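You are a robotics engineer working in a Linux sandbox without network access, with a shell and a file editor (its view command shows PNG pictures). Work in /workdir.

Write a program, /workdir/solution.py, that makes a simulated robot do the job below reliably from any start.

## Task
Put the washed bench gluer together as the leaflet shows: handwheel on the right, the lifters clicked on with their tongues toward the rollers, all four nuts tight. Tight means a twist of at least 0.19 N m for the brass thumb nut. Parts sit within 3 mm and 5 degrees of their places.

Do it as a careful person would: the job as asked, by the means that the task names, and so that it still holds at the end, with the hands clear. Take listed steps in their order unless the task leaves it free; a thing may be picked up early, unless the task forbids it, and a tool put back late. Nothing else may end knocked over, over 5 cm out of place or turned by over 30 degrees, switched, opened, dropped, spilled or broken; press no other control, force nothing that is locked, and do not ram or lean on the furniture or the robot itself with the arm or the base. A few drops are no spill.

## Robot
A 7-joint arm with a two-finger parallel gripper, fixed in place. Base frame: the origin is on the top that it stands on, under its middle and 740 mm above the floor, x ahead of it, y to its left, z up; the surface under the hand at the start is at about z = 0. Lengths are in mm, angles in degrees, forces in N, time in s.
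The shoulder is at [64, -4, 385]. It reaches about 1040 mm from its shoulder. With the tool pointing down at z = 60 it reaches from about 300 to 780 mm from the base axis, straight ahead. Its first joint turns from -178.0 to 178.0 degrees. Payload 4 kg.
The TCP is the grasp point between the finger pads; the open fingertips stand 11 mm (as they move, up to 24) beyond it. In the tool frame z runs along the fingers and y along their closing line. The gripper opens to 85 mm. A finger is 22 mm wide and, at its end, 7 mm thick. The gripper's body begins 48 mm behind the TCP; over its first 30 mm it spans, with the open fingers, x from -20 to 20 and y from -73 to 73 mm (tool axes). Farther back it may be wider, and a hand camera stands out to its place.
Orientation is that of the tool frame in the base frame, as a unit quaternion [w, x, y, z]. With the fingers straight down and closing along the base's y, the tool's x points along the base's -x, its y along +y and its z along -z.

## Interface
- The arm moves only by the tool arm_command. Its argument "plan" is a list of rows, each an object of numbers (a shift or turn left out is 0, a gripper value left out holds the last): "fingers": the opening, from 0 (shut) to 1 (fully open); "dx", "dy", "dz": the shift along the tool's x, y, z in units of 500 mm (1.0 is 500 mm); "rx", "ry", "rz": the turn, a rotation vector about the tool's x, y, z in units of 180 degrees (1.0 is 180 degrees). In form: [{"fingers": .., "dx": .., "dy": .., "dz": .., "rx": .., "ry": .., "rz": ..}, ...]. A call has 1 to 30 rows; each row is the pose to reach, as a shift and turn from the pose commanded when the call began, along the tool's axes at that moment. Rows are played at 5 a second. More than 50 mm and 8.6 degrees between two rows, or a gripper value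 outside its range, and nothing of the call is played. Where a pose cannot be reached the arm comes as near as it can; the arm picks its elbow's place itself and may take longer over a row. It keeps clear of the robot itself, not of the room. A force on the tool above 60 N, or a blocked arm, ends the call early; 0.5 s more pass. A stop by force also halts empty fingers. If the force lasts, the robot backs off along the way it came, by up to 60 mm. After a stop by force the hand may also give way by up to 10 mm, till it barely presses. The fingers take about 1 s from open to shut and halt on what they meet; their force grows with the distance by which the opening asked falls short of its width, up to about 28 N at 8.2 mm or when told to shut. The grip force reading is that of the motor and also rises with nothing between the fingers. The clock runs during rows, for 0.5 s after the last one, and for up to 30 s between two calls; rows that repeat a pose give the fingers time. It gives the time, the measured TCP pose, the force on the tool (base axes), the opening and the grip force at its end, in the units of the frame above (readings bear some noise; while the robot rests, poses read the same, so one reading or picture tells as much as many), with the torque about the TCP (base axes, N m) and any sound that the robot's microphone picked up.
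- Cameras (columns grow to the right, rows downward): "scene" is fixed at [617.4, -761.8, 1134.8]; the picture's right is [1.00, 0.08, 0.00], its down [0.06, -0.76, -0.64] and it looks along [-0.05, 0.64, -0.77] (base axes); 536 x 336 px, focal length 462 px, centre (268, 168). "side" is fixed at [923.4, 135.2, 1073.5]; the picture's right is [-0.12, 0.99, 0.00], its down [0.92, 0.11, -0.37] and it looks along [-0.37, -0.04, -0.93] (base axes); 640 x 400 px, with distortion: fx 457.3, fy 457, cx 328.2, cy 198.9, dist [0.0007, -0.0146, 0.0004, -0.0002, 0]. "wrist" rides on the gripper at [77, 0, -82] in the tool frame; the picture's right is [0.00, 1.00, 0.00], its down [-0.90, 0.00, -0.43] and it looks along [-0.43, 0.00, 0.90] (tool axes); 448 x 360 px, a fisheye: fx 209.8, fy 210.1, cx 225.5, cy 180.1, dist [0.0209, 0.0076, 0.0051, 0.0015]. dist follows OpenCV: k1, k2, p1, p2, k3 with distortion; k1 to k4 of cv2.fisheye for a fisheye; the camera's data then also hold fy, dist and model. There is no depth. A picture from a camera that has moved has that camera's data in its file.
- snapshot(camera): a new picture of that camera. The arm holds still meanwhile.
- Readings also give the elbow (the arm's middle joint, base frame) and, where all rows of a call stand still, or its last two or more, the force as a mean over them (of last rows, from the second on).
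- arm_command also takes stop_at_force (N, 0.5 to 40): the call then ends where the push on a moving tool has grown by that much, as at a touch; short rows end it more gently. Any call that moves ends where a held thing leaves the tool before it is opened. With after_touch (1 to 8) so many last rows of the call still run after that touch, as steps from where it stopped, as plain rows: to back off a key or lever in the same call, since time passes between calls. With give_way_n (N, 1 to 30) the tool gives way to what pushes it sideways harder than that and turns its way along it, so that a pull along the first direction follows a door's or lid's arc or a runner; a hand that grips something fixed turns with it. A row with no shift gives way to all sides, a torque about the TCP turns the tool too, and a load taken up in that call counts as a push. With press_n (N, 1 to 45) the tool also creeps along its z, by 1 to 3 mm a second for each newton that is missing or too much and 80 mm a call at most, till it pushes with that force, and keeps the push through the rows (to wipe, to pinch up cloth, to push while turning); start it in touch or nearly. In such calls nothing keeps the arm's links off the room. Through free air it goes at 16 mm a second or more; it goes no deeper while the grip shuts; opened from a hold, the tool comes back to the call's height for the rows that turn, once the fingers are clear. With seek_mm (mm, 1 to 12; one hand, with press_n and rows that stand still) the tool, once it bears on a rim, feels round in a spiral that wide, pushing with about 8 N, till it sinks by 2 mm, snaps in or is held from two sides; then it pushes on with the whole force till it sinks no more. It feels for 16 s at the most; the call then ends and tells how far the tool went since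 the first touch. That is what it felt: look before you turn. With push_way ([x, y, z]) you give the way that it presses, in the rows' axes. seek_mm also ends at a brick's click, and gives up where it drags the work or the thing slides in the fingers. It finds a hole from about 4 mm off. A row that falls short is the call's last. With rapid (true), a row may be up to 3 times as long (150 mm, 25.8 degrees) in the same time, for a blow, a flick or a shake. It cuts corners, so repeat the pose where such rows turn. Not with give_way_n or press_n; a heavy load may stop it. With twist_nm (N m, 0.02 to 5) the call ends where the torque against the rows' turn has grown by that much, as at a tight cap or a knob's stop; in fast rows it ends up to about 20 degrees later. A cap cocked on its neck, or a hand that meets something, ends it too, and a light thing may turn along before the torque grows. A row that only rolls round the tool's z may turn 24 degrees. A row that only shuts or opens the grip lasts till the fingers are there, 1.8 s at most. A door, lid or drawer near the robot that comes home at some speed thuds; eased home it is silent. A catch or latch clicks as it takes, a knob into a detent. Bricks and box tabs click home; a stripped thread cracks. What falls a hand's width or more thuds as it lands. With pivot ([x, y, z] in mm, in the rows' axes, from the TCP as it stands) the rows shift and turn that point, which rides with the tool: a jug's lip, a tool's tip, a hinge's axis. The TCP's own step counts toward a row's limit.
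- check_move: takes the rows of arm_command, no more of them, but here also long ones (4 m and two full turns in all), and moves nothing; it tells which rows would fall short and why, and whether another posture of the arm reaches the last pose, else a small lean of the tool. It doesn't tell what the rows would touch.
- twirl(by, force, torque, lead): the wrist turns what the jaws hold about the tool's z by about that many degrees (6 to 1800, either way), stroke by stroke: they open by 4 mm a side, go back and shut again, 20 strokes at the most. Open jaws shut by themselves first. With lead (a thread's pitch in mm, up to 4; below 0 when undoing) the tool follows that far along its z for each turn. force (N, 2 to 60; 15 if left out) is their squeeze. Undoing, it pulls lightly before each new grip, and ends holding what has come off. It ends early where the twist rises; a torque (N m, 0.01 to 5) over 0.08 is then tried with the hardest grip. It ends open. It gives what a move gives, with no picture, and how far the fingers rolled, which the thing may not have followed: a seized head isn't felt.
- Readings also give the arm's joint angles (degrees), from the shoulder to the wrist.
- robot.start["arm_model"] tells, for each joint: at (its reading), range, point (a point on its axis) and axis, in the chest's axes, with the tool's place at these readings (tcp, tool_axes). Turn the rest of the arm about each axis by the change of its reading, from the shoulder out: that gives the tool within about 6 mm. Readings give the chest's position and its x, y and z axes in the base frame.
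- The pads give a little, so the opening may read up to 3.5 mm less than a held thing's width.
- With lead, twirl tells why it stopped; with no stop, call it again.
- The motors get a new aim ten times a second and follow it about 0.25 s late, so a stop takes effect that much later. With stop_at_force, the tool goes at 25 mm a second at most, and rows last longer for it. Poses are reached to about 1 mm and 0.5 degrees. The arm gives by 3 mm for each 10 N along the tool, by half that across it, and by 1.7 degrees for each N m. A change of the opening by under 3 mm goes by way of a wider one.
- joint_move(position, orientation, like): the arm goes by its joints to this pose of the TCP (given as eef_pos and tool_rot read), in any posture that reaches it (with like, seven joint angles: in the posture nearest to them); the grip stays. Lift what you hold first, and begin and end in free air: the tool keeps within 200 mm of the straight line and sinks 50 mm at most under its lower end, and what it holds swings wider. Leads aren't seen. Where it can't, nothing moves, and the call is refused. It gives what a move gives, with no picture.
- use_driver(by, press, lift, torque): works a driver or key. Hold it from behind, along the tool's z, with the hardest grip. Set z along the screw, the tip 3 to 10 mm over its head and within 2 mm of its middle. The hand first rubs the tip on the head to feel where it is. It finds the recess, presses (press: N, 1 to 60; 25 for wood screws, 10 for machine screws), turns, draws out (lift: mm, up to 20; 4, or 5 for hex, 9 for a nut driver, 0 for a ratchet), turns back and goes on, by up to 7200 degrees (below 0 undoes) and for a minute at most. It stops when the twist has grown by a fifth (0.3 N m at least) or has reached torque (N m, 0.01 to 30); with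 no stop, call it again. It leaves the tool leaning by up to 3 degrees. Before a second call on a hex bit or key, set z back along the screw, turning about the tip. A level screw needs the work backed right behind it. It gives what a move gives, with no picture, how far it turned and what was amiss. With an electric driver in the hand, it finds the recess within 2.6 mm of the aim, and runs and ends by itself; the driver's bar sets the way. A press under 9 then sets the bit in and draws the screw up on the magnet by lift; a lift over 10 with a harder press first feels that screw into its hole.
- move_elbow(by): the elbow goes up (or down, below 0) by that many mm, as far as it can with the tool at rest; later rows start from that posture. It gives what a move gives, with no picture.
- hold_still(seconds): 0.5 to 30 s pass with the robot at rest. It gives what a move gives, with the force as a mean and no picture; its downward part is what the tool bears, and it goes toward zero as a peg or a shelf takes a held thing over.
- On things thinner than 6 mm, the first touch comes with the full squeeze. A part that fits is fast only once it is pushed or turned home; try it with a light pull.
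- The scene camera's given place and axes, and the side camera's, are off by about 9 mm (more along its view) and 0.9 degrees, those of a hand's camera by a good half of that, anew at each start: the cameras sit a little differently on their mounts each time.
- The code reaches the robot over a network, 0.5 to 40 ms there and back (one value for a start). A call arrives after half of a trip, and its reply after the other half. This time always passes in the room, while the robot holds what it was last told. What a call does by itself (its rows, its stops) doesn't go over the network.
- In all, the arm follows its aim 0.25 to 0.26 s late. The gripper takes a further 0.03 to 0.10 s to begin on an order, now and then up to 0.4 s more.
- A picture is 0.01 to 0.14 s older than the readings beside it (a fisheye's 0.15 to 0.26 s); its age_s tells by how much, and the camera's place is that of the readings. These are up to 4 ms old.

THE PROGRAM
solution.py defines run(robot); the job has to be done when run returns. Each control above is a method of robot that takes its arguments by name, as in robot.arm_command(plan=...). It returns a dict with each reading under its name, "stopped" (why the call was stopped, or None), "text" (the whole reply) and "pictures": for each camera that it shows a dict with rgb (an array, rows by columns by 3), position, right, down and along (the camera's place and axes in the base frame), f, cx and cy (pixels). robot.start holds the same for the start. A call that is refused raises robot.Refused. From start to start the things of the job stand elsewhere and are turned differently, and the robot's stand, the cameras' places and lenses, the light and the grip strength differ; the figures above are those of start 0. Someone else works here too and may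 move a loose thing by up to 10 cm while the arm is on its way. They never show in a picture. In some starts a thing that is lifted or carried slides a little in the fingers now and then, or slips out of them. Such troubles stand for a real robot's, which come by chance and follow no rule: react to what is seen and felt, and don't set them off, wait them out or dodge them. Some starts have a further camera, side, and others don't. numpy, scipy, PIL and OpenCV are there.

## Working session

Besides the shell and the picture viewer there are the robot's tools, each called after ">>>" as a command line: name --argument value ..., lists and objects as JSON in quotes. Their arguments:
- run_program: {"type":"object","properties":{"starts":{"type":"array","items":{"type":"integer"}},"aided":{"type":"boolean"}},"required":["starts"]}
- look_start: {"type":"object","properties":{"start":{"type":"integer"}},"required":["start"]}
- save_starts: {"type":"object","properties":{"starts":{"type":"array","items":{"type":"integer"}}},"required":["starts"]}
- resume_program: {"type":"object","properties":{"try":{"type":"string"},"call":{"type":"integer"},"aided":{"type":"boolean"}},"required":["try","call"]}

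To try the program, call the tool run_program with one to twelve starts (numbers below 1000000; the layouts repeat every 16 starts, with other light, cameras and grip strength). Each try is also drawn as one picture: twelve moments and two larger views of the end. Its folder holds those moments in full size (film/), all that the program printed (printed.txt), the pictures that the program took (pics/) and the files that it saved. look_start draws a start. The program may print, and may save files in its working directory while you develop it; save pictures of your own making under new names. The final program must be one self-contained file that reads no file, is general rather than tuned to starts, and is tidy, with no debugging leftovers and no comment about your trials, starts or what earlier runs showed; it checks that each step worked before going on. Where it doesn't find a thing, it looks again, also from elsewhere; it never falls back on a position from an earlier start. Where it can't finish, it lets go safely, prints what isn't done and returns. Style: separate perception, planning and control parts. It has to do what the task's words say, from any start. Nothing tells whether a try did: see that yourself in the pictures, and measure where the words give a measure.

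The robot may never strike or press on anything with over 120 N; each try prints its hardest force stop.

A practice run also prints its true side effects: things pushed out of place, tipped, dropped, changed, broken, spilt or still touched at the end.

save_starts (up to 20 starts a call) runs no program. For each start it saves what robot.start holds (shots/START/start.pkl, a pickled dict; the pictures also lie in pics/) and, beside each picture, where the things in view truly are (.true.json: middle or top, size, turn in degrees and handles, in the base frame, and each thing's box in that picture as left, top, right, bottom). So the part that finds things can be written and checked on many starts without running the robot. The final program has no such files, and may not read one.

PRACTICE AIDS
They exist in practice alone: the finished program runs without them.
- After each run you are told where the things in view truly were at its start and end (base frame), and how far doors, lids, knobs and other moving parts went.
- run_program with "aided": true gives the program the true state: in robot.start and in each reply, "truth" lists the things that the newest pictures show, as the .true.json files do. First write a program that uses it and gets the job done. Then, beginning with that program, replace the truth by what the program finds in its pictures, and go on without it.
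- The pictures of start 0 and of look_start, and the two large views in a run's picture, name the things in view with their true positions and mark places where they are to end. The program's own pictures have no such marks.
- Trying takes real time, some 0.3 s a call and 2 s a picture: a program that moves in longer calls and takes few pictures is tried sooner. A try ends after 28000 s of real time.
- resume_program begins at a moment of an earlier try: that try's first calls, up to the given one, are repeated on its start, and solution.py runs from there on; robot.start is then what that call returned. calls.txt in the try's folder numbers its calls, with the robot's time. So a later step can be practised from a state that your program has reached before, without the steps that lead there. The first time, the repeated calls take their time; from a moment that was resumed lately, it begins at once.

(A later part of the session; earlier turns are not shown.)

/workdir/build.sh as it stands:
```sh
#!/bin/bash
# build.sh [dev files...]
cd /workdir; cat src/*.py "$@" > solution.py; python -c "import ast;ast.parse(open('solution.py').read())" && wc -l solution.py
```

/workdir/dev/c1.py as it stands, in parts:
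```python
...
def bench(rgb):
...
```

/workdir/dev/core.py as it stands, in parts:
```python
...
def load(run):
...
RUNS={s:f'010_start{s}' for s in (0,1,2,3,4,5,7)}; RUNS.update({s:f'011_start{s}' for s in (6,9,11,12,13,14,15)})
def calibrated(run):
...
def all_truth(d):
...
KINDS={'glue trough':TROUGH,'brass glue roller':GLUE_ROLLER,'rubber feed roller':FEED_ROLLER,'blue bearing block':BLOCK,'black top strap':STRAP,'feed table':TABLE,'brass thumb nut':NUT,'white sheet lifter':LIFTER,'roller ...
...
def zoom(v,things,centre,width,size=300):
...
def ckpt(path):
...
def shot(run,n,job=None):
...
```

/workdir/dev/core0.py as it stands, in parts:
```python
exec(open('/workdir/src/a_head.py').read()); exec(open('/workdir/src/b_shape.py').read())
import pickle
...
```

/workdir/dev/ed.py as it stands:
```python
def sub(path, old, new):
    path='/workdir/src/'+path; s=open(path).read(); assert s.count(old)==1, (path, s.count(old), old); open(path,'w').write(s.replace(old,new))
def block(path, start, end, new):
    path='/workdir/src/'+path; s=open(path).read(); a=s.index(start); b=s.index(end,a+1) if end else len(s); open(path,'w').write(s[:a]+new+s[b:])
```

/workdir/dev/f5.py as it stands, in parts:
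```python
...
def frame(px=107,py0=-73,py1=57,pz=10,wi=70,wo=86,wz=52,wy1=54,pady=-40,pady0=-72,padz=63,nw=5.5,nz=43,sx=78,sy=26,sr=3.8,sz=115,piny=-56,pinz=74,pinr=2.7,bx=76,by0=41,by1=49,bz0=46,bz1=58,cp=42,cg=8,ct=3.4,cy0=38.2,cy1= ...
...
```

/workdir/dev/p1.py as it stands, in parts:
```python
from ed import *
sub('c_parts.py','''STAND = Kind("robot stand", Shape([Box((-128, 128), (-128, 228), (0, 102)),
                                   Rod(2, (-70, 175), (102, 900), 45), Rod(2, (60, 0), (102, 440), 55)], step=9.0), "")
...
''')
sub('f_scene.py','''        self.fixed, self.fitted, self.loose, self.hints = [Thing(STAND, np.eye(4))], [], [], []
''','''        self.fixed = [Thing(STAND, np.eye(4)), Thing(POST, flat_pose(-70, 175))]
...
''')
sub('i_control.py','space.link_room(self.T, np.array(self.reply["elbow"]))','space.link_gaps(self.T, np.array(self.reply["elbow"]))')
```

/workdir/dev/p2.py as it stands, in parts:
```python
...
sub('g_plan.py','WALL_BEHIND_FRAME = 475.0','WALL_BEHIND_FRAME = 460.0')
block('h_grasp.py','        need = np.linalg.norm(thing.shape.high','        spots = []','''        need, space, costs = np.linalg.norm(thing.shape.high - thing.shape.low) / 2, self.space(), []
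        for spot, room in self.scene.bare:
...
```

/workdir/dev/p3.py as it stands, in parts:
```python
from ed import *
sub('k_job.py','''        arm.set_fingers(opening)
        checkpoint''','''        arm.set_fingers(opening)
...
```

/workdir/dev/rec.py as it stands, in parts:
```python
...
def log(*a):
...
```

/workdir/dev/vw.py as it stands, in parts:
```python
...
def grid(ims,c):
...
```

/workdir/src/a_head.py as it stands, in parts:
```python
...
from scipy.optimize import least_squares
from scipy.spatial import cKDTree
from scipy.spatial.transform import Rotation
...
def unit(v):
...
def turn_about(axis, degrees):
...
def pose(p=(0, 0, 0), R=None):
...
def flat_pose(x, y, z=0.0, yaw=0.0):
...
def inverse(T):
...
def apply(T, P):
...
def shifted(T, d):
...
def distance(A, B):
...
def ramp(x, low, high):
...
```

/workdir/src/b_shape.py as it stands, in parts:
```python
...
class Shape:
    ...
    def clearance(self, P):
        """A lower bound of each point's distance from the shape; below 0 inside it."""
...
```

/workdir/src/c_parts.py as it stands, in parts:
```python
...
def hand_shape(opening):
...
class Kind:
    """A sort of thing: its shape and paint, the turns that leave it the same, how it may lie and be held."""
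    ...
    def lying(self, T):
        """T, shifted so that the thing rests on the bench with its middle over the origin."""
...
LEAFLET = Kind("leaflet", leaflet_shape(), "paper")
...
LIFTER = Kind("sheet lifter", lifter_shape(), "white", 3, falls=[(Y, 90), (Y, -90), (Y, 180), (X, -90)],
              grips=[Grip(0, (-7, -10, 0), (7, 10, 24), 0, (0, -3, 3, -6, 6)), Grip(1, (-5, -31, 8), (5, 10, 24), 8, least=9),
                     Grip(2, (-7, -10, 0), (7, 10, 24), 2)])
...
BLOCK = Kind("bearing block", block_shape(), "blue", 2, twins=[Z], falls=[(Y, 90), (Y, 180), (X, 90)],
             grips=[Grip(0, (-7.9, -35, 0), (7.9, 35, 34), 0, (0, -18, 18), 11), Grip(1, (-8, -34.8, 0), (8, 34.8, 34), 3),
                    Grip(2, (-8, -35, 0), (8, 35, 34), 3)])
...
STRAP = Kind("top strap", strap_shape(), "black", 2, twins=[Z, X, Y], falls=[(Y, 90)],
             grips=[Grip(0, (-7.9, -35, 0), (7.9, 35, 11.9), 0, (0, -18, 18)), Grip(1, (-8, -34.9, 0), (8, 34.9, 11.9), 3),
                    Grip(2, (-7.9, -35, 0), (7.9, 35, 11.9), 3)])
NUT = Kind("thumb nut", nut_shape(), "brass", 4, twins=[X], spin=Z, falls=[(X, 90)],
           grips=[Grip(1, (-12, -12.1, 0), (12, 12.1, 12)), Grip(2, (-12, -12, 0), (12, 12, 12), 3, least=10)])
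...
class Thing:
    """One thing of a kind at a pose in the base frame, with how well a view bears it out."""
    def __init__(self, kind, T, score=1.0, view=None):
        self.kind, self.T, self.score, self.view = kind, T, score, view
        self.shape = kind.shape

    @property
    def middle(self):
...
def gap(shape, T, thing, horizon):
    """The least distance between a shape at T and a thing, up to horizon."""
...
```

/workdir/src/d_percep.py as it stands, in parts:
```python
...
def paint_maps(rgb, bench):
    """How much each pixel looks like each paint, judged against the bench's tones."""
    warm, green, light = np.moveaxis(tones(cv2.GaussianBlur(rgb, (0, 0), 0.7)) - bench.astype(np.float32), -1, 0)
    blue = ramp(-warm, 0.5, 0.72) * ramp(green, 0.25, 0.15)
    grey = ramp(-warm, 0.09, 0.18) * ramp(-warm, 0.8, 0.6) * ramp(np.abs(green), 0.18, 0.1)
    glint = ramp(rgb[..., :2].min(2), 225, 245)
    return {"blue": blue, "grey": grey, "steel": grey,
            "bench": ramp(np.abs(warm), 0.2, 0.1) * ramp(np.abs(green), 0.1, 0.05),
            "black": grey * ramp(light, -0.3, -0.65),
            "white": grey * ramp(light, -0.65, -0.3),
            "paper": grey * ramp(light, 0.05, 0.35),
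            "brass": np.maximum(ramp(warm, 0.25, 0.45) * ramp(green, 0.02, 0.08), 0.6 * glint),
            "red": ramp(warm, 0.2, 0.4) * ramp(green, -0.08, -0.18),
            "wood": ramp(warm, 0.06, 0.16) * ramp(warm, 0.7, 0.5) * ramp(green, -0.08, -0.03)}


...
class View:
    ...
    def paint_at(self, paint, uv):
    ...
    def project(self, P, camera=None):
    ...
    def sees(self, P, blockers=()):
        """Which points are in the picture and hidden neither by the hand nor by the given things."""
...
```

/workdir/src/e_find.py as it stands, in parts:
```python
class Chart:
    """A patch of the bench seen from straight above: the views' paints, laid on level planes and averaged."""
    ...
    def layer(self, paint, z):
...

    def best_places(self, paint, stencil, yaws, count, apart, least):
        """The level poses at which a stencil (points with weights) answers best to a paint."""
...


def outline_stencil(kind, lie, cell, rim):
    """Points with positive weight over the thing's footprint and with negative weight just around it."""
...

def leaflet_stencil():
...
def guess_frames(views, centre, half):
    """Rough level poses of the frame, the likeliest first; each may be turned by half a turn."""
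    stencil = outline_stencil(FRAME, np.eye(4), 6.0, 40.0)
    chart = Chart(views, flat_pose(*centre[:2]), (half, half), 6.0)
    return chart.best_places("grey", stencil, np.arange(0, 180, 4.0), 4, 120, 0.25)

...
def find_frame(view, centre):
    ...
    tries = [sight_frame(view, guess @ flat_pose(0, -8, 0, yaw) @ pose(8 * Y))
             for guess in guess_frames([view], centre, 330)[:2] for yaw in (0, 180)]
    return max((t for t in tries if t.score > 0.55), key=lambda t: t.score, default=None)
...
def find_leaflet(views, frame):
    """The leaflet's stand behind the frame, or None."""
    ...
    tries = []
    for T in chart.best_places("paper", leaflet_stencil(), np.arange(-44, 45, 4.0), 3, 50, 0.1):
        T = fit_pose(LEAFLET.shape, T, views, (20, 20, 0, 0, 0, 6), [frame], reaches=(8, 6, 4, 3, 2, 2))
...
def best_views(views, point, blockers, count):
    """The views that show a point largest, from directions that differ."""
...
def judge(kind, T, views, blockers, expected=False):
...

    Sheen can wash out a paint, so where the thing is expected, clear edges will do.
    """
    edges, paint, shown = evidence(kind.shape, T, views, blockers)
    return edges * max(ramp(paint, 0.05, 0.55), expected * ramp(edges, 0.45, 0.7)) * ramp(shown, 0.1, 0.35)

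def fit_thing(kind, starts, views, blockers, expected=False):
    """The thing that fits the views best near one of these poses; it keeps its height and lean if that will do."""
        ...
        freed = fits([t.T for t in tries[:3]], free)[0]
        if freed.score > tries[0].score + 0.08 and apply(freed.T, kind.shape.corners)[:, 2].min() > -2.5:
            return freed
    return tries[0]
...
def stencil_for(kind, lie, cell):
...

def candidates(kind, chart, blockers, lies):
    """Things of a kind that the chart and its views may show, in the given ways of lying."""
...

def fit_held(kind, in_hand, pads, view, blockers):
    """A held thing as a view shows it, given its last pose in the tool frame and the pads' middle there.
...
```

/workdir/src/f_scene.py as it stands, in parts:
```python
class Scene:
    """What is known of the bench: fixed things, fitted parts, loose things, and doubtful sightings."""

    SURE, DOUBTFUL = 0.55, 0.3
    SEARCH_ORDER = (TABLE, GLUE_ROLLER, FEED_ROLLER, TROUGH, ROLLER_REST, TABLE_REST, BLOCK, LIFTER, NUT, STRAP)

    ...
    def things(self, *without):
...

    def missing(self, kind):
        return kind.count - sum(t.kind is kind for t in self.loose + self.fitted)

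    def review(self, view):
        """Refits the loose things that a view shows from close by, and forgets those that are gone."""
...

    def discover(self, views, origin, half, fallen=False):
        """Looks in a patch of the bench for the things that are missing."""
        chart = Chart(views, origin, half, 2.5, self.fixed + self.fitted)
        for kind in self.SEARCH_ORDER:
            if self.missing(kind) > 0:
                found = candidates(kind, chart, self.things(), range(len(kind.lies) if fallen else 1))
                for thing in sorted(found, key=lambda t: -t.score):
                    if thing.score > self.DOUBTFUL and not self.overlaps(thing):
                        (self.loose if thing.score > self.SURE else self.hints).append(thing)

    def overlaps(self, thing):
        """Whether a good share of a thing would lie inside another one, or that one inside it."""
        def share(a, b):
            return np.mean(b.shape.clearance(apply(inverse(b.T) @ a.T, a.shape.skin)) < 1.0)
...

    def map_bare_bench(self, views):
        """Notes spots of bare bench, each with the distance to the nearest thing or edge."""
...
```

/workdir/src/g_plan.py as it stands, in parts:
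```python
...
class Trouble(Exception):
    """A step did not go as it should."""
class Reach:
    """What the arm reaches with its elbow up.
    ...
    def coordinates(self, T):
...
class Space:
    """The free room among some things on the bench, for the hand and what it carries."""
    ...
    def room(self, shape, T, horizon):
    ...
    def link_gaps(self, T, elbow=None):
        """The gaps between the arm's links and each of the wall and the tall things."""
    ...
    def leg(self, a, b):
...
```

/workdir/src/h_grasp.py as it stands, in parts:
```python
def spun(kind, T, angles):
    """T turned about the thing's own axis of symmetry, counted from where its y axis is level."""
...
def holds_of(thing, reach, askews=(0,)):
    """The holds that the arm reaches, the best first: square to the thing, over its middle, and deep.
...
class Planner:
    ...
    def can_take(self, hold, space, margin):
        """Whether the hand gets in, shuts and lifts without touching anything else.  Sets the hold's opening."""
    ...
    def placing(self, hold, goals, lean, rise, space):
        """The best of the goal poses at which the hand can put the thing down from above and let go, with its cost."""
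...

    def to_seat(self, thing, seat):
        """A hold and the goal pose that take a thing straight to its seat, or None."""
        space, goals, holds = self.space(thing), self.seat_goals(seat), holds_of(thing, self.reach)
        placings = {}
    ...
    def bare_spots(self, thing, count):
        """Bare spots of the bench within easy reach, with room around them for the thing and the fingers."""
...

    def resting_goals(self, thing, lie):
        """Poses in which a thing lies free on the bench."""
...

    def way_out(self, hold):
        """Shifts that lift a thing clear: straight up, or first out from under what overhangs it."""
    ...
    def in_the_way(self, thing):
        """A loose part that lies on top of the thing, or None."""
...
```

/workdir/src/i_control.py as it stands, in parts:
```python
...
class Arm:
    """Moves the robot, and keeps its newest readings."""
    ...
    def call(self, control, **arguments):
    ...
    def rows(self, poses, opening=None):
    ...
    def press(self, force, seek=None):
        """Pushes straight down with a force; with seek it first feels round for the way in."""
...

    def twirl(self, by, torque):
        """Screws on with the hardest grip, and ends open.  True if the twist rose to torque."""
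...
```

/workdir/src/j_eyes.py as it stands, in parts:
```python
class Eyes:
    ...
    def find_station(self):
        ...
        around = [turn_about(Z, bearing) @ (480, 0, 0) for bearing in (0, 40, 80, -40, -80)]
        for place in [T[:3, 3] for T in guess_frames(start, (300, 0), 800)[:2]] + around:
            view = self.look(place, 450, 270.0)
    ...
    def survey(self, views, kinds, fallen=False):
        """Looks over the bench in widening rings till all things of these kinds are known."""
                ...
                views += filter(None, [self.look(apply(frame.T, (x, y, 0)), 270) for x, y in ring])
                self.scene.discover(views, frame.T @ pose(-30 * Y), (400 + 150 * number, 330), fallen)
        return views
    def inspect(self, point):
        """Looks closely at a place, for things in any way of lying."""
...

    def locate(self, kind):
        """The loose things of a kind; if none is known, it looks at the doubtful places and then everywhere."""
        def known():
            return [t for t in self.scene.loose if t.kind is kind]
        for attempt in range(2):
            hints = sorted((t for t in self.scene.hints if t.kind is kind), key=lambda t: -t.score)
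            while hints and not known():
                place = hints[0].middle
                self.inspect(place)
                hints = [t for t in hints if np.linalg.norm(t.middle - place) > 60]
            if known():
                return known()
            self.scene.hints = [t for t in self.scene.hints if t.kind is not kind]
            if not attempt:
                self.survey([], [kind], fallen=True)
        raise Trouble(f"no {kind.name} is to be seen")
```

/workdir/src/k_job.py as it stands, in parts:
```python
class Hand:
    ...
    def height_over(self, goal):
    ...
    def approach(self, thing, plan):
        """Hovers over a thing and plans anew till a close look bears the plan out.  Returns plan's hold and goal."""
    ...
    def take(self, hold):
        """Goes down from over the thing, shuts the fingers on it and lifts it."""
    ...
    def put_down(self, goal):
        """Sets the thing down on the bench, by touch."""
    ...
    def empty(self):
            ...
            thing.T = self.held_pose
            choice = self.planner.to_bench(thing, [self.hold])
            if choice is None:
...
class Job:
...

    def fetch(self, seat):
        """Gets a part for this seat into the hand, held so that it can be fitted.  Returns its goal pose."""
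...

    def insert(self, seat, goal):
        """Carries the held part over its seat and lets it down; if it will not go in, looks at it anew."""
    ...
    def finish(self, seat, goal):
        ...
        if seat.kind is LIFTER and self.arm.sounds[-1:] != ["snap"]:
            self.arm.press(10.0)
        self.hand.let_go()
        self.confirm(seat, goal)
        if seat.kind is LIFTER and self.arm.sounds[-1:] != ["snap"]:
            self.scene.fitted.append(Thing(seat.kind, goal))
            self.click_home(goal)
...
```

View /workdir/v/a.png

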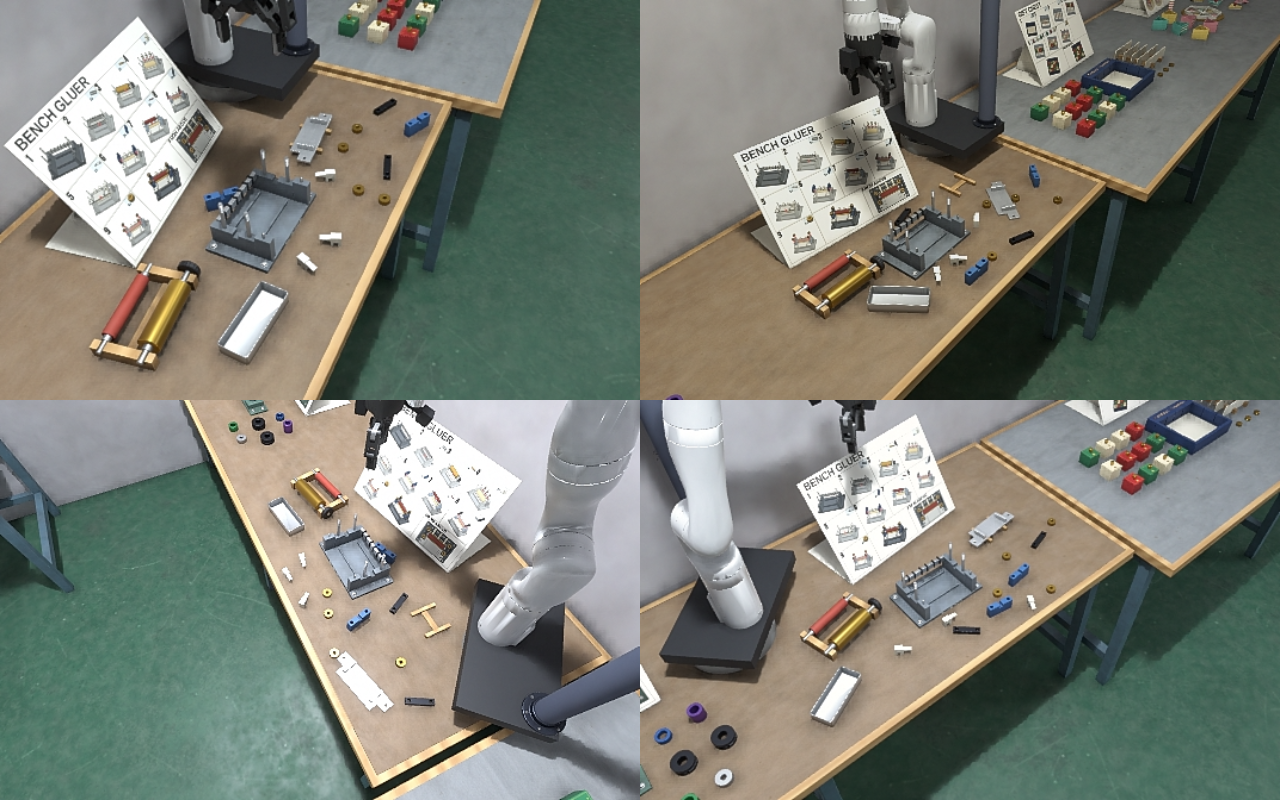

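```bash
cd /workdir; cat > dev/e9.py <<'EOF'

def run(robot):
    arm = Arm(robot); reach = arm.reach
    sp = Space(reach, Scene().things(), -50)
    a = reach.coordinates(arm.T)
    for x, y, z, lean in ((50, 380, 20, 0), (0, 330, 20, 0), (-40, 330, 20, 0), (-78, 299, 20, 0), (-78, 299, 20, 25), (-78, 299, 20, -25), (-78, 299, 20, 45), (-78, 299, 20, -45), (-150, 330, 20, 0), (-200, 330, 200, 0)):
        B = pose((x, y, z), turn_about(Y, lean) @ turn_about(Z, 100) @ Reach.DOWN)
        b = reach.coordinates(B); a[5] += 2 * np.pi * round((b[5] - a[5]) / 2 / np.pi)
        path = sp.leg(a, np.r_[b[:2], 250, b[3:]]) + sp.leg(np.r_[b[:2], 250, b[3:]], b)
        keep = np.unique(np.linspace(0, len(path) - 1, 30).round().astype(int))
        r = robot.check_move(plan=arm.rows([path[i] for i in keep]))
        print((x, y, z, lean), sp.link_gaps(B).round(), round(sp.room(hand_shape(40), B, 50)), r['text'][:330].replace('\n', ' '))
EOF
./build.sh dev/e9.py
```

```text
1857 solution.py
```

>>> resume_program --try "025_start2" --call 12

```text
start 2: the program ran to its end; ended at 16 s after 10 calls; force stops 0; side effects: none; picture: runs/026_start2/film.png
truly, at the start (base frame, mm): glue trough middle [625.0, 415.0, 14.0], turned 178.0 degrees; brass glue roller middle [674.0, 276.0, 25.0], turned 99.0 degrees; rubber feed roller middle [691.0, 206.0, 24.0], turned 99.0 degrees; blue bearing block middle [405.0, 221.0, 17.0], turned -134.0 degrees; black top strap middle [-34.0, 415.0, 6.0], turned 67.0 degrees; blue bearing block middle [15.0, 510.0, 17.0], turned 65.0 degrees; black top strap middle [170.0, 491.0, 6.0], turned 107.0 degrees; feed table middle [149.0, 298.0, 22.0], turned -173.0 degrees; brass thumb nut middle [261.0, 459.0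, 6.0], turned -72.0 degrees; brass thumb nut middle [265.0, 518.0, 6.0], turned 176.0 degrees; brass thumb nut middle [148.0, 379.0, 6.0], turned 146.0 degrees; brass thumb nut middle [72.0, 383.0, 6.0], turned -56.0 degrees; white sheet lifter middle [482.0, 445.0, 12.0], turned 159.0 degrees; white sheet lifter middle [411.0, 460.0, 12.0], turned 22.0 degrees; white sheet lifter middle [254.0, 381.0, 12.0], turned 28.0 degrees; leaflet middle [417.0, 30.0, 133.0], turned -171.0 degrees
truly, at the end (base frame, mm): glue trough middle [625.0, 415.0, 14.0], turned 178.0 degrees; brass glue roller middle [674.0, 276.0, 25.0], turned 99.0 degrees; rubber feed roller middle [691.0, 206.0, 24.0], turned 99.0 degrees; blue bearing block middle [405.0, 221.0, 17.0], turned -134.0 degrees; black top strap middle [-34.0, 415.0, 6.0], turned 67.0 degrees; blue bearing block middle [15.0, 510.0, 17.0], turned 65.0 degrees; black top strap middle [170.0, 491.0, 6.0], turned 107.0 degrees; feed table middle [149.0, 298.0, 22.0], turned -173.0 degrees; brass thumb nut middle [261.0, 459.0, 6.0], turned -72.0 degrees; brass thumb nut middle [265.0, 518.0, 6.0], turned 176.0 degrees; brass thumb nut middle [148.0, 379.0, 6.0], turned 146.0 degrees; brass thumb nut middle [72.0, 383.0, 6.0], turned -56.0 degrees; white sheet lifter middle [482.0, 445.0, 12.0], turned 159.0 degrees; white sheet lifter middle [411.0, 460.0, 12.0], turned 22.0 degrees; white sheet lifter middle [254.0, 381.0, 12.0], turned 28.0 degrees; leaflet middle [417.0, 30.0, 133.0], turned -171.0 degrees
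(50, 380, 20, 0) [920.  16.] 47 every row is in reach
(0, 330, 20, 0) [920. -13.] 32 every row is in reach
(-40, 330, 20, 0) [920. -34.] 33 every row is in reach
(-78, 299, 20, 0) [920. -59.] 6 every row is in reach
(-78, 299, 20, 25) [920.  16.] 6 every row is in reach
(-78, 299, 20, -25) [920. -85.] 8 every row is in reach
(-78, 299, 20, 45) [920.  65.] 6 every row is in reach
(-78, 299, 20, -45) [920. -58.] 11 every row is in reach
(-150, 330, 20, 0) [920. -82.] 41 every row is in reach
(-200, 330, 200, 0) [ 920. -102.] 50 every row is in reach
```

```bash
cd /workdir/dev; cat > p4.py <<'EOF'
from ed import *
open('/workdir/src/d_percep.py','a').write('''

def bench_around(shape, T, views, blockers):
    """The share of bare bench in a band around the shape's footprint, as far as the pictures show that band."""
    footprint = cv2.convexHull(apply(T, shape.corners)[:, :2].astype(np.float32))[:, 0]
    low, high = footprint.min(0) - 10, footprint.max(0) + 10
    P = np.stack(np.meshgrid(*[np.arange(a, b, 3.0) for a, b in zip(low, high)]), -1).reshape(-1, 2)
    outside = np.array([-cv2.pointPolygonTest(footprint, tuple(map(float, p)), True) for p in P])
    P = np.insert(P[(outside > 4) & (outside < 10)], 2, 0.0, axis=1)
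    bare, seen = 2.0, 2.0
    for view in views:
        shown = P[view.sees(P, [*blockers, Thing(Kind("", shape, ""), T)])]
        bare, seen = bare + view.paint_at("bench", view.project(shown)).sum(), seen + len(shown)
    return bare / seen
''')
EOF
python p4.py; cat > t16.py <<'EOF'
from core import *
import re
def views_of(run):
    job,_=ckpt(run+'/c_*survey.pkl'); n=int(glob.glob(f'/workdir/runs/{run}/c_*survey.pkl')[0].split('c_')[-1][:4])
    return job,[shot(run,int(f[-8:-4]),job) for f in sorted(glob.glob(f'/workdir/runs/{run}/s_*.pkl')) if int(f[-8:-4])<n]
for run in sys.argv[1:]:
    job,V=views_of(run); s=int(run.split('start')[1]); sc=job.scene
    tr=[t for t in all_truth(load(RUNS[s])[0]) if t['name'] in KINDS]
    out=[]
    for t in sc.loose+sc.hints:
        real=any(KINDS[u['name']] is t.kind and np.linalg.norm(t.middle[:2]-u['centre'][:2])<15 for u in tr)
        B=sc.things(t); b=bench_around(t.shape,t.T,best_views(V,apply(t.T,t.shape.high[2]*Z),B,3),B)
        if not real and t.score>.42 or real and b<.8: out.append(f"{'R' if real else 'f'}:{t.kind.name.split()[-1]} {t.score:.2f}/{b:.2f}"+('' if real else str(apply(inverse(sc.frame.T),t.middle)[:2].round())))
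    print(run,' '.join(out))
EOF
python t16.py 023_start0 023_start5 023_start15 025_start3 025_start2 025_start6 025_start14
```

```text
023_start0 R:roller 0.81/0.72 f:table 0.42/0.34[-389. -294.] f:trough 0.47/0.85[278.  89.]
023_start5 f:table 0.43/0.97[-353. -118.] f:strap 0.51/0.01[-377. -292.]
023_start15 f:table 0.45/0.99[-347. -153.] f:lifter 0.44/0.93[-144.  165.] f:strap 0.48/0.13[-402. -282.]
025_start3 R:roller 0.66/0.77 R:block 0.85/0.73
025_start2 R:roller 0.74/0.68 f:block 0.61/0.01[-331. -315.] f:strap 0.69/0.03[-424. -327.] f:strap 0.43/0.30[-319. -255.]
025_start6 R:roller 0.80/0.79 f:lifter 0.64/0.81[150. 198.] R:nut 0.90/0.75 f:strap 0.61/0.01[-354. -277.] f:strap 0.42/0.01[-351. -345.]
025_start14 f:table 0.44/0.89[-342. -197.]
```

```bash
cd /workdir/dev; cat > t17.py <<'EOF'
from core import *
exec(open('t16.py').read().split('for run in')[0].split('\n',1)[1])
ims=[]
job,V=views_of('025_start6'); t=[t for t in job.scene.loose if t.kind is LIFTER and t.score<.7][0]
for v in best_views(V,t.middle,job.scene.things(t),3): ims.append(zoom(v,[t,job.scene.fixed[3]],t.middle,200,400))
while len(ims)<3: ims.append(ims[0]*0)
job,V=views_of('025_start14'); t=Thing(STRAP,flat_pose(444,53,0,-29))
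for v in best_views(V,t.middle,job.scene.things(),3): ims.append(zoom(v,[t],t.middle,300,400))
print(len(V),[ (h.kind.name,h.middle.round(),round(h.score,2)) for h in job.scene.hints+job.scene.loose if h.kind is STRAP])
while len(ims)<6: ims.append(ims[0]*0)
cv2.imwrite('/workdir/v/a.png',np.vstack([np.hstack(ims[:3]),np.hstack(ims[3:])])[...,::-1])
EOF
python t17.py
```

```text
22 [('top strap', array([444.,  53.,   6.]), np.float64(0.31)), ('top strap', array([  337., -1044.,     6.]), np.float64(0.32)), ('top strap', array([  359., -1138.,     6.]), np.float64(0.39)), ('top strap', array([  337., -1044.,     6.]), np.float64(0.32)), ('top strap', array([302.,  35.,   6.]), np.float64(0.58))]
```

View /workdir/v/a.png

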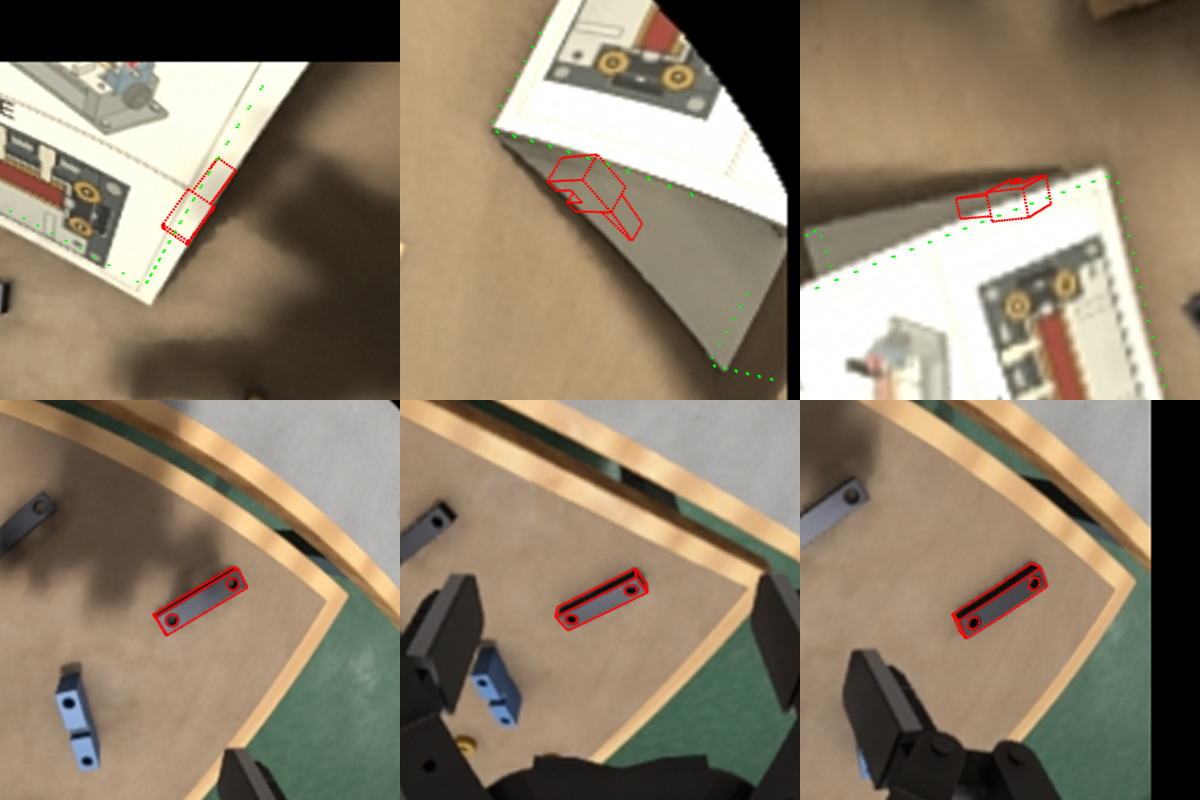

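```bash
cd /workdir; cat runs/02[35]_*/log.txt | grep -E "\] hover" | sed -E 's/.*hover ([a-z ]+) \[.*score/\1:/' | sort | awk -F: '{a[$1]=a[$1] $2} END{for(k in a) print k, a[k]}' | cut -c1-150; cat runs/02[35]_*/log.txt | grep -E "\] held" | awk '{print $3}' | sort -n | head -12 | tr '\n' ' '; cat dev/t6.py
```

```text
feed roller  0.79 0.83 0.84 0.85 0.85 0.86
bearing block  0.63 0.8 0.83 0.88 0.88 0.9 0.9 0.91 0.91 0.91 0.92 0.93 0.93 0.93 0.93 0.93 0.94 0.94 0.96 0.96 0.96 0.96 0.97 0.97
sheet lifter  0.65 0.68 0.73 0.8 0.81 0.83 0.83 0.83 0.84 0.86 0.87 0.87 0.87 0.87 0.88 0.88 0.89 0.89 0.9 0.9 0.9 0.9 0.91 0.91 0.91 0.93 0.94 0.94
feed table  0.74 0.76 0.76 0.76 0.77 0.81 0.86
glue trough  0.77 0.78 0.81 0.83 0.83 0.85 0.85 0.91 0.91
glue roller  0.83 0.85 0.85 0.85 0.85 0.86 0.87 0.88
top strap  0.5 0.53 0.54 0.55 0.58 0.67 0.68 0.71 0.72 0.76 0.79 0.79 0.79 0.81 0.83 0.86 0.86 0.87 0.88 0.89 0.89 0.91 0.91 0.92 0.92 0.95 0.96
thumb nut  0.83 0.88 0.9 0.9
0.27 0.31 0.35 0.38 0.44 0.48 0.5 0.51 0.52 0.53 0.53 0.57 from core import *
res=[]
for s in map(int,sys.argv[1:]):
    d,V,F,mount,offset=calibrated(RUNS[s]); t0=time.time()
    TT=[true_thing(t) for t in all_truth(d) if t['name'] in KINDS]
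    blockers=[F,Thing(STAND,np.eye(4))]+[t for t in TT if t.kind is LEAFLET]
    chart=Chart(V,F.T@pose((0,-30,0)),(620,330),2.5,blockers)
    line=[]
    for kind in (ROLLER_REST,TABLE_REST)+PARTS:
        t1=time.time(); C=list(candidates(kind,chart,blockers,[0])); good=[];bad=[]
        for t in [t for t in TT if t.kind is kind]:
            mid=t.middle
            m=[c for c in C if np.linalg.norm((c.T[:3,3] if kind is GLUE_ROLLER else c.middle)-(t.T[:3,3] if kind is GLUE_ROLLER else t.middle))<10]
            if not m: good.append('MISS'); continue
            c=max(m,key=lambda c:c.score); C=[o for o in C if o not in m]
            a=(yaw_of(c.T)-yaw_of(t.T)+180)%360-180
            if kind.turns_alike or kind is GLUE_ROLLER: a=(a+90)%180-90
            if kind is NUT: a=0
            e=np.linalg.norm((c.T[:3,3] if kind is GLUE_ROLLER else c.middle)-(t.T[:3,3] if kind is GLUE_ROLLER else t.middle))
            good.append(f'{c.score:.2f}'+(f'(e{e:.0f} a{a:.0f})' if e>2.5 or abs(a)>3 else ''))
        line.append(f"{kind.name.split()[-1]}: {' '.join(good)} /{max([c.score for c in C]+[0]):.2f}")
    print(s,' | '.join(line),round(time.time()-t0,1),flush=True)
```

```bash
cd /workdir/dev; cat > p5.py <<'EOF'
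from ed import *
block('d_percep.py','def bench_around(',None,'''def bench_around(thing, views, blockers):
    """The share of bare bench in a band around a thing's footprint, as far as the pictures show that band."""
    corners = apply(thing.T, thing.shape.corners)[:, :2]
    x, y = np.meshgrid(*[np.arange(a - 10, b + 10, 3.0) for a, b in zip(corners.min(0), corners.max(0))])
    outside = (np.c_[x.ravel(), y.ravel(), np.ones(x.size)] @ ConvexHull(corners).equations.T).max(1)
    band = np.c_[x.ravel(), y.ravel(), np.zeros(x.size)][(outside > 4) & (outside < 10)]
    bare = seen = 0.1 * len(band)
    for view in views:
        shown = band[view.sees(band, [thing] + [t for t in blockers if t.kind is not LEAFLET])]
        bare, seen = bare + view.paint_at("bench", view.project(shown)).sum(), seen + len(shown)
    return bare / seen
''')
sub('a_head.py','import cKDTree','import ConvexHull, cKDTree')
sub('d_percep.py','''"black": grey * ramp(light, -0.3, -0.65),''','''"black": grey * (0.4 * ramp(light, 0.3, 0.0) + 0.6 * ramp(light, -0.3, -0.65)),''')
block('e_find.py','    def best_places(','def outline_stencil','''    def best_places(self, paint, stencil, yaws, apart, least):
        """The level poses at which a stencil (points with weights) answers to a paint, the best first."""
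        P, weights = stencil
        r = int(np.linalg.norm(P[:, :2], axis=1).max() / self.cell) + 1
        answers = []
        for yaw in yaws:
            ij = ((P @ turn_about(Z, yaw).T)[:, :2] / self.cell).round().astype(int) + r
            answer = 0.0
            for z in np.unique(P[:, 2]):
                kernel, on = np.zeros((2 * r + 1,) * 2, np.float32), P[:, 2] == z
                np.add.at(kernel, (ij[on, 1], ij[on, 0]), weights[on])
                answer = answer + cv2.filter2D(self.layer(paint, z), -1, kernel, borderType=cv2.BORDER_CONSTANT)
            answers.append(answer)
        answers = np.array(answers)
        best = answers.max(0)
        while best.max() > least:
            i, j = np.unravel_index(best.argmax(), best.shape)
            yield self.origin @ flat_pose(*self.grid[i, j], 0, yaws[answers[:, i, j].argmax()])
            best[np.linalg.norm(self.grid - self.grid[i, j], axis=-1) < apart] = -1


''')
sub('e_find.py','''    return chart.best_places("grey", stencil, np.arange(0, 180, 4.0), 4, 120, 0.25)''','''    return list(itertools.islice(chart.best_places("grey", stencil, np.arange(0, 180, 4.0), 120, 0.25), 2))''')
sub('e_find.py','330)[:2] for yaw','330) for yaw')
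sub('j_eyes.py','(300, 0), 800)[:2]]','(300, 0), 800)]')
sub('e_find.py','"""Rough level poses of the frame, the likeliest first; each','"""The two likeliest rough poses of the frame; each')
sub('e_find.py','''chart.best_places("paper", leaflet_stencil(), np.arange(-44, 45, 4.0), 3, 50, 0.1):''','''itertools.islice(chart.best_places("paper", leaflet_stencil(), np.arange(-44, 45, 4.0), 50, 0.1), 3):''')
sub('e_find.py','''    Sheen can wash out a paint, so where the thing is expected, clear edges will do.
''','''    Sheen can wash out a paint, so clear edges will do, the more so where the thing is expected.
''')
sub('e_find.py','''    return edges * max(ramp(paint, 0.05, 0.55), expected * ramp(edges, 0.45, 0.7)) * ramp(shown, 0.1, 0.35)''',
'''    return edges * max(ramp(paint, 0.05, 0.55), ramp(edges + 0.17 * expected, 0.62, 0.86)) * ramp(shown, 0.1, 0.35)''')
sub('e_find.py','''        if freed.score > tries[0].score + 0.08 and apply(freed.T, kind.shape.corners)[:, 2].min() > -2.5:
''','''        lowest = apply(freed.T, kind.shape.corners)[:, 2].min()
        borne = lowest < 4 or any(gap(kind.shape, freed.T, t, 4.0) < 3 for t in blockers)
        if freed.score > tries[0].score + 0.08 and lowest > -2.5 and borne:
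''')
block('e_find.py','def candidates(','def fit_held','''def candidates(kind, chart, blockers, lie):
    """Things of a kind that the chart and its views may show, in one way of lying, the likeliest first."""
    length = np.ptp(kind.shape.corners[:, :2], axis=0).max()
    turns = (0,) if lie == 0 and kind.turns_alike else (0, 180)
    steps = 1 if kind.spin is Z and lie == 0 else int(np.clip(length / 5, 12, 30))
    yaws = np.arange(steps * len(turns)) * 180 / steps
    for place in itertools.islice(chart.best_places(kind.paint, stencil_for(kind, lie, chart.cell), yaws, length / 2, 0.13), 30):
        starts = [Thing(kind, place @ flat_pose(0, 0, z - kind.heights[0], yaw) @ kind.lies[lie])
                  for yaw in turns for z in (kind.heights if lie == 0 else kind.heights[:1])]
        views = best_views(chart.views, apply(place, kind.shape.high[2] * Z), blockers, 3)
        if views and not all(overlaps(t, blockers) for t in starts) and bench_around(starts[0], views, blockers) > 0.25:
            found = fit_thing(kind, [t.T for t in starts], views, blockers)
            found.score *= ramp(bench_around(found, views, blockers), 0.25, 0.6)
            yield found


''')
block('f_scene.py','    SURE, DOUBTFUL','    SEARCH_ORDER','    CERTAIN, SURE, DOUBTFUL = 0.7, 0.55, 0.3\n')
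block('f_scene.py','    def missing(','    def review','''    def missing(self, kind, trust=SURE):
        return kind.count - sum(t.kind is kind and t.trust >= trust for t in self.loose + self.fitted)

''')
block('f_scene.py','    def discover(','    def map_bare','''    def discover(self, views, origin, half, fallen=False):
        """Looks in a patch of the bench for the things that are missing or not certain."""
        chart = Chart(views, origin, half, 2.5, self.fixed + self.fitted)
        for kind in self.SEARCH_ORDER:
            missing = self.missing(kind, self.CERTAIN)
            if missing > 0:
                found = [thing for lie in range(len(kind.lies) if fallen else 1)
                         for thing in itertools.islice(candidates(kind, chart, self.things(), lie), missing + 3)]
                for thing in sorted(found, key=lambda t: -t.score):
                    if thing.score > self.DOUBTFUL and not overlaps(thing, self.things()):
                        (self.loose if thing.score > self.SURE else self.hints).append(thing)

''')
sub('c_parts.py','''        self.shape = kind.shape

''','''        self.shape, self.setbacks = kind.shape, 0

    @property
    def trust(self):
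        return self.score - 0.2 * self.setbacks

''')
open('/workdir/src/c_parts.py','a').write('''

def overlaps(thing, others):
    """Whether a good share of a thing would lie inside another one, or that one inside it."""
    def share(a, b):
        return np.mean(b.shape.clearance(apply(inverse(b.T) @ a.T, a.shape.skin)) < 1.0)
    return any(max(share(thing, t), share(t, thing)) > 0.3 for t in others if gap(thing.shape, thing.T, t, 1) < 0)
''')
sub('j_eyes.py','(400 + 150 * number, 330)','(min(400 + 150 * number, 600), 330)')
block('j_eyes.py','    def locate(',None,'''    def locate(self, kind):
        """The loose things of a kind; if none is trusted, it looks at the doubtful places and then everywhere."""
        def known(trust=Scene.SURE):
            return [t for t in self.scene.loose if t.kind is kind and t.trust >= trust]
        for attempt in range(2):
            hints = sorted((t for t in self.scene.hints if t.kind is kind), key=lambda t: -t.score)
            while hints and not known():
                place = hints[0].middle
                self.inspect(place)
                hints = [t for t in hints if np.linalg.norm(t.middle - place) > 60]
            if known():
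                return known()
            self.scene.hints = [t for t in self.scene.hints if t.kind is not kind]
            if not attempt:
                self.survey([], [kind], fallen=True)
        if not known(-np.inf):
            raise Trouble(f"no {kind.name} is to be seen")
        return known(-np.inf)
''')
block('h_grasp.py','    def resting_goals(','    def way_out','''    def resting_goals(self, thing, lie, spot):
        """Poses in which a thing lies free at a spot of the bench."""
        kind, others = thing.kind, self.scene.things(thing)
        poses = [flat_pose(*spot[:2], 0, yaw) @ kind.lying(lie) for yaw in range(0, 360, 30)]
        return [U for T in poses if all(gap(kind.shape, T, t, 20.0) > 15 for t in others)
                for twin in kind.twins for U in spun(kind, T @ twin, range(-180, 180, 45 if kind.spin is Z else 15))]

    def to_bench(self, thing, seat=None, holds=None):
        """A hold and a goal pose that put a thing down on bare bench, as near upright as can be, or None.

        With a seat, it prefers a place from which the thing can go straight there.
        """
        space, spots = self.space(thing), self.bare_spots(thing, 6)
        if holds is None:
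            holds = holds_of(thing, self.reach, (0, -8, 8, -15, 15))
            holds = list(itertools.islice((h for h in holds if self.can_take(h, space, 1.5)), 60))

        def choices(lie):
            for spot in spots:
                goals = self.resting_goals(thing, lie, spot)
                placings = ((hold, self.placing(hold, goals, 55, 45, space)[1]) for hold in holds)
                yield from itertools.islice((p for p in placings if p[1] is not None), 1)

        for lie in sorted(thing.kind.lies, key=lambda T: -round(T[2, 2], 2)):
            first = None
            for hold, goal in choices(lie):
                if seat is None or lie is not thing.kind.lies[0] or self.to_seat(Thing(thing.kind, goal), seat, thing):
                    return hold, goal
                first = first or (hold, goal)
            if first:
                return first
        return None

''')
sub('h_grasp.py','''    def to_seat(self, thing, seat):
        """A hold and the goal pose that take a thing straight to its seat, or None."""
        space, goals, holds = self.space(thing), self''','''    def to_seat(self, thing, seat, *gone):
        """A hold and the goal pose that take a thing straight to its seat, or None."""
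        space, goals, holds = self.space(thing, *gone), self''')
sub('k_job.py','self.planner.to_bench(thing, [self.hold])','self.planner.to_bench(thing, holds=[self.hold])')
block('k_job.py','    def fetch(','    def insert','''    def choose(self, kind):
        """The handiest loose thing of a kind."""
        def rank(t):
            return t.setbacks, self.planner.in_the_way(t) is not None, t.score < Scene.CERTAIN, distance(t.T, self.scene.frame.T)
        return min(self.eyes.locate(kind), key=rank)

    def fetch(self, seat):
        """Gets a part for this seat into the hand, held so that it can be fitted.  Returns its goal pose."""
        for _ in range(6):
            thing = self.choose(seat.kind)
            thing.setbacks += 1
            cover = self.planner.in_the_way(thing)
            if not cover:
                hold, goal = self.hand.approach(thing, lambda t: self.planner.to_seat(t, seat))
                if hold:
                    self.hand.take(hold)
                    return goal
            hold, goal = self.hand.approach(cover or thing, lambda t: self.planner.to_bench(t, None if cover else seat))
            if not hold:
                self.eyes.inspect(thing.middle)
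                raise Trouble(f"the fingers cannot get at the {(cover or thing).kind.name}")
            self.hand.take(hold)
            self.hand.put_down(goal)
            thing.setbacks -= 1
        raise Trouble(f"the {seat.kind.name} cannot be held as it needs to be")

''')
sub('k_job.py','''            self.arm.press(10.0)
''','''            self.arm.press(10.0)
        if seat.kind in (BLOCK, STRAP):
            self.arm.rub(2.0 * unit(seat.place[0, 3] * self.scene.frame.T[:3, 0]), 6.0)
            log("rub", self.hand.height_over(goal))
''')
sub('i_control.py','''    def twirl(''','''    def rub(self, shift, force):
        """Shifts aside and back while pushing down, so that a part slips off a ledge that it has caught on."""
        plan = self.rows([shifted(self.T, share * shift) for share in (0, 0, 0, 0.5, 1, 1, 1, 0.5, 0.2, 0.2)])
        self.call("arm_command", plan=plan, press_n=force, push_way=(-self.T[2, :3]).tolist())

    def twirl(''')
EOF
python p5.py; cat > t18.py <<'EOF'
from core import *
exec(open('t16.py').read().split('for run in')[0].split('\n',1)[1])
for run in sys.argv[1:]:
    t0=time.time()
    if run.isdigit():
        s=int(run); d,V,F,mount,offset=calibrated(RUNS[s]); sc=Scene(); sc.frame=F; sc.fixed+=[F,find_leaflet(V[:3],F)]
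    else:
        job,V=views_of(run); s=int(run.split('start')[1]); sc=job.scene; sc.loose=[]; sc.hints=[]
        for t in sc.fixed: t.setbacks=0
    sc.discover(V,sc.frame.T@pose(-30*Y),(600,330))
    tr=[t for t in all_truth(load(RUNS[s])[0]) if t['name'] in KINDS and t['name']!='leaflet']
    out=[]
    for t in sc.loose+sc.hints:
        real=[u for u in tr if KINDS[u['name']] is t.kind and np.linalg.norm(t.middle[:2]-u['centre'][:2])<15]
        tr=[u for u in tr if u not in real]
        if not real and t.score>.42 or real and t.score<.7: out.append(f"{'R' if real else 'f'}:{t.kind.name.split()[-1]} {t.score:.2f}"+('' if real else str(apply(inverse(sc.frame.T),t.middle)[:2].round())))
    print(run,' '.join(out),'MISS',[u['name'][-10:] for u in tr],round(time.time()-t0),flush=True)
EOF
(python t18.py 023_start0 023_start5 023_start15 025_start3 1 4 7 9 > /tmp/a.txt 2>&1 & python t18.py  025_start2 025_start6 025_start14 11 12 13 14 15 > /tmp/b.txt 2>&1; wait); cat /tmp/a.txt /tmp/b.txt | cut -c1-300
```

```text
023_start0 f:trough 0.47[278.  89.] f:lifter 0.44[353.  86.] MISS ['table rest'] 15
023_start5 R:roller 0.70 MISS [' thumb nut'] 12
023_start15 f:lifter 0.44[-144.  165.] MISS [' thumb nut'] 15
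025_start3 f:table 0.44[-226. -119.] MISS ['eet lifter'] 14
1  MISS ['table rest'] 15
4 R:roller 0.62 f:table 0.46[-274. -108.] f:trough 0.51[260.  36.] MISS ['table rest'] 15
7 R:roller 0.67 MISS ['table rest'] 13
9 R:trough 0.70 MISS [] 13
025_start2 R:table 0.64 R:roller 0.57 R:roller 0.66 R:trough 0.69 R:rest 0.67 R:lifter 0.67 R:lifter 0.65 f:table 0.50[-189.  234.] MISS ['table rest'] 16
025_start6 R:lifter 0.69 f:rest 0.53[534.  -5.] MISS [] 19
025_start14 f:trough 0.43[257.  50.] MISS ['table rest'] 13
11 R:roller 0.69 R:rest 0.65 MISS [] 15
12 R:trough 0.68 MISS [] 14
13  MISS [] 12
14 f:trough 0.44[262.  49.] MISS ['table rest'] 12
15 f:rest 0.56[537. 192.] f:table 0.51[-358. -145.] f:trough 0.46[ 179. -123.] f:lifter 0.43[-139.  154.] MISS [' thumb nut'] 15
```

```bash
cd /workdir/dev; cat > t19.py <<'EOF'
from core import *
exec(open('t16.py').read().split('for run in')[0].split('\n',1)[1])
ims=[]
for run,kind in (('023_start5',NUT),('023_start15',NUT),('025_start3',LIFTER)):
    job,V=views_of(run); s=int(run.split('start')[1]); sc=job.scene
    for t in sc.things(): t.setbacks=0
    old=[t for t in sc.loose if t.kind is kind]; sc.loose=[t for t in sc.loose if t.kind is not kind]
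    chart=Chart(V,sc.frame.T@pose(-30*Y),(600,330),2.5,sc.fixed)
    C=list(itertools.islice(candidates(kind,chart,sc.things(),0),12))
    F=inverse(sc.frame.T)
    print(run,'old',[(apply(F,t.middle)[:2].round().tolist(),round(t.score,2)) for t in old]); print('  new',[(apply(F,t.middle)[:2].round().tolist(),round(float(t.score),2)) for t in C])
    print('  true',[apply(F,u['centre'])[:2].round().tolist() for u in all_truth(load(RUNS[s])[0]) if KINDS.get(u['name']) is kind])
EOF
python t19.py | sed 's/np.float64//g'
```

```text
023_start5 old [([166.0, -193.0], (0.94)), ([263.0, -127.0], (0.9)), ([310.0, -94.0], (0.9)), ([186.0, -30.0], (0.89))]
  new [([166.0, -193.0], 0.9), ([264.0, -127.0], 0.92), ([311.0, -95.0], 0.93), ([540.0, 236.0], 0.1), ([555.0, 198.0], 0.0), ([539.0, 45.0], 0.08), ([541.0, 271.0], 0.05), ([538.0, -190.0], 0.09), ([539.0, 2.0], 0.1), ([539.0, 224.0], 0.09), ([555.0, 209.0], 0.0), ([539.0, 183.0], 0.11)]
  true [[165.0, -193.0], [264.0, -126.0], [187.0, -29.0], [310.0, -95.0]]
023_start15 old [([246.0, -58.0], (0.94)), ([294.0, -140.0], (0.92)), ([150.0, -130.0], (0.87))]
  new [([246.0, -59.0], 0.94), ([294.0, -140.0], 0.91), ([150.0, -130.0], 0.87), ([-268.0, -8.0], 0.07)]
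  true [[150.0, -130.0], [246.0, -59.0], [294.0, -141.0], [195.0, -157.0]]
025_start3 old [([-37.0, -206.0], (0.83)), ([-64.0, -146.0], (0.82)), ([57.0, -195.0], (0.8))]
  new [([-37.0, -206.0], 0.81), ([-64.0, -146.0], 0.79), ([595.0, -317.0], 0.09), ([595.0, -11.0], 0.01), ([595.0, -33.0], 0.01), ([595.0, -63.0], 0.01), ([57.0, -195.0], 0.79), ([145.0, 234.0], 0.42), ([432.0, -62.0], 0.34), ([595.0, -277.0], 0.03), ([595.0, -85.0], 0.01), ([595.0, -256.0], 0.02)]
  true [[-38.0, -206.0], [-64.0, -147.0], [56.0, -196.0]]
```

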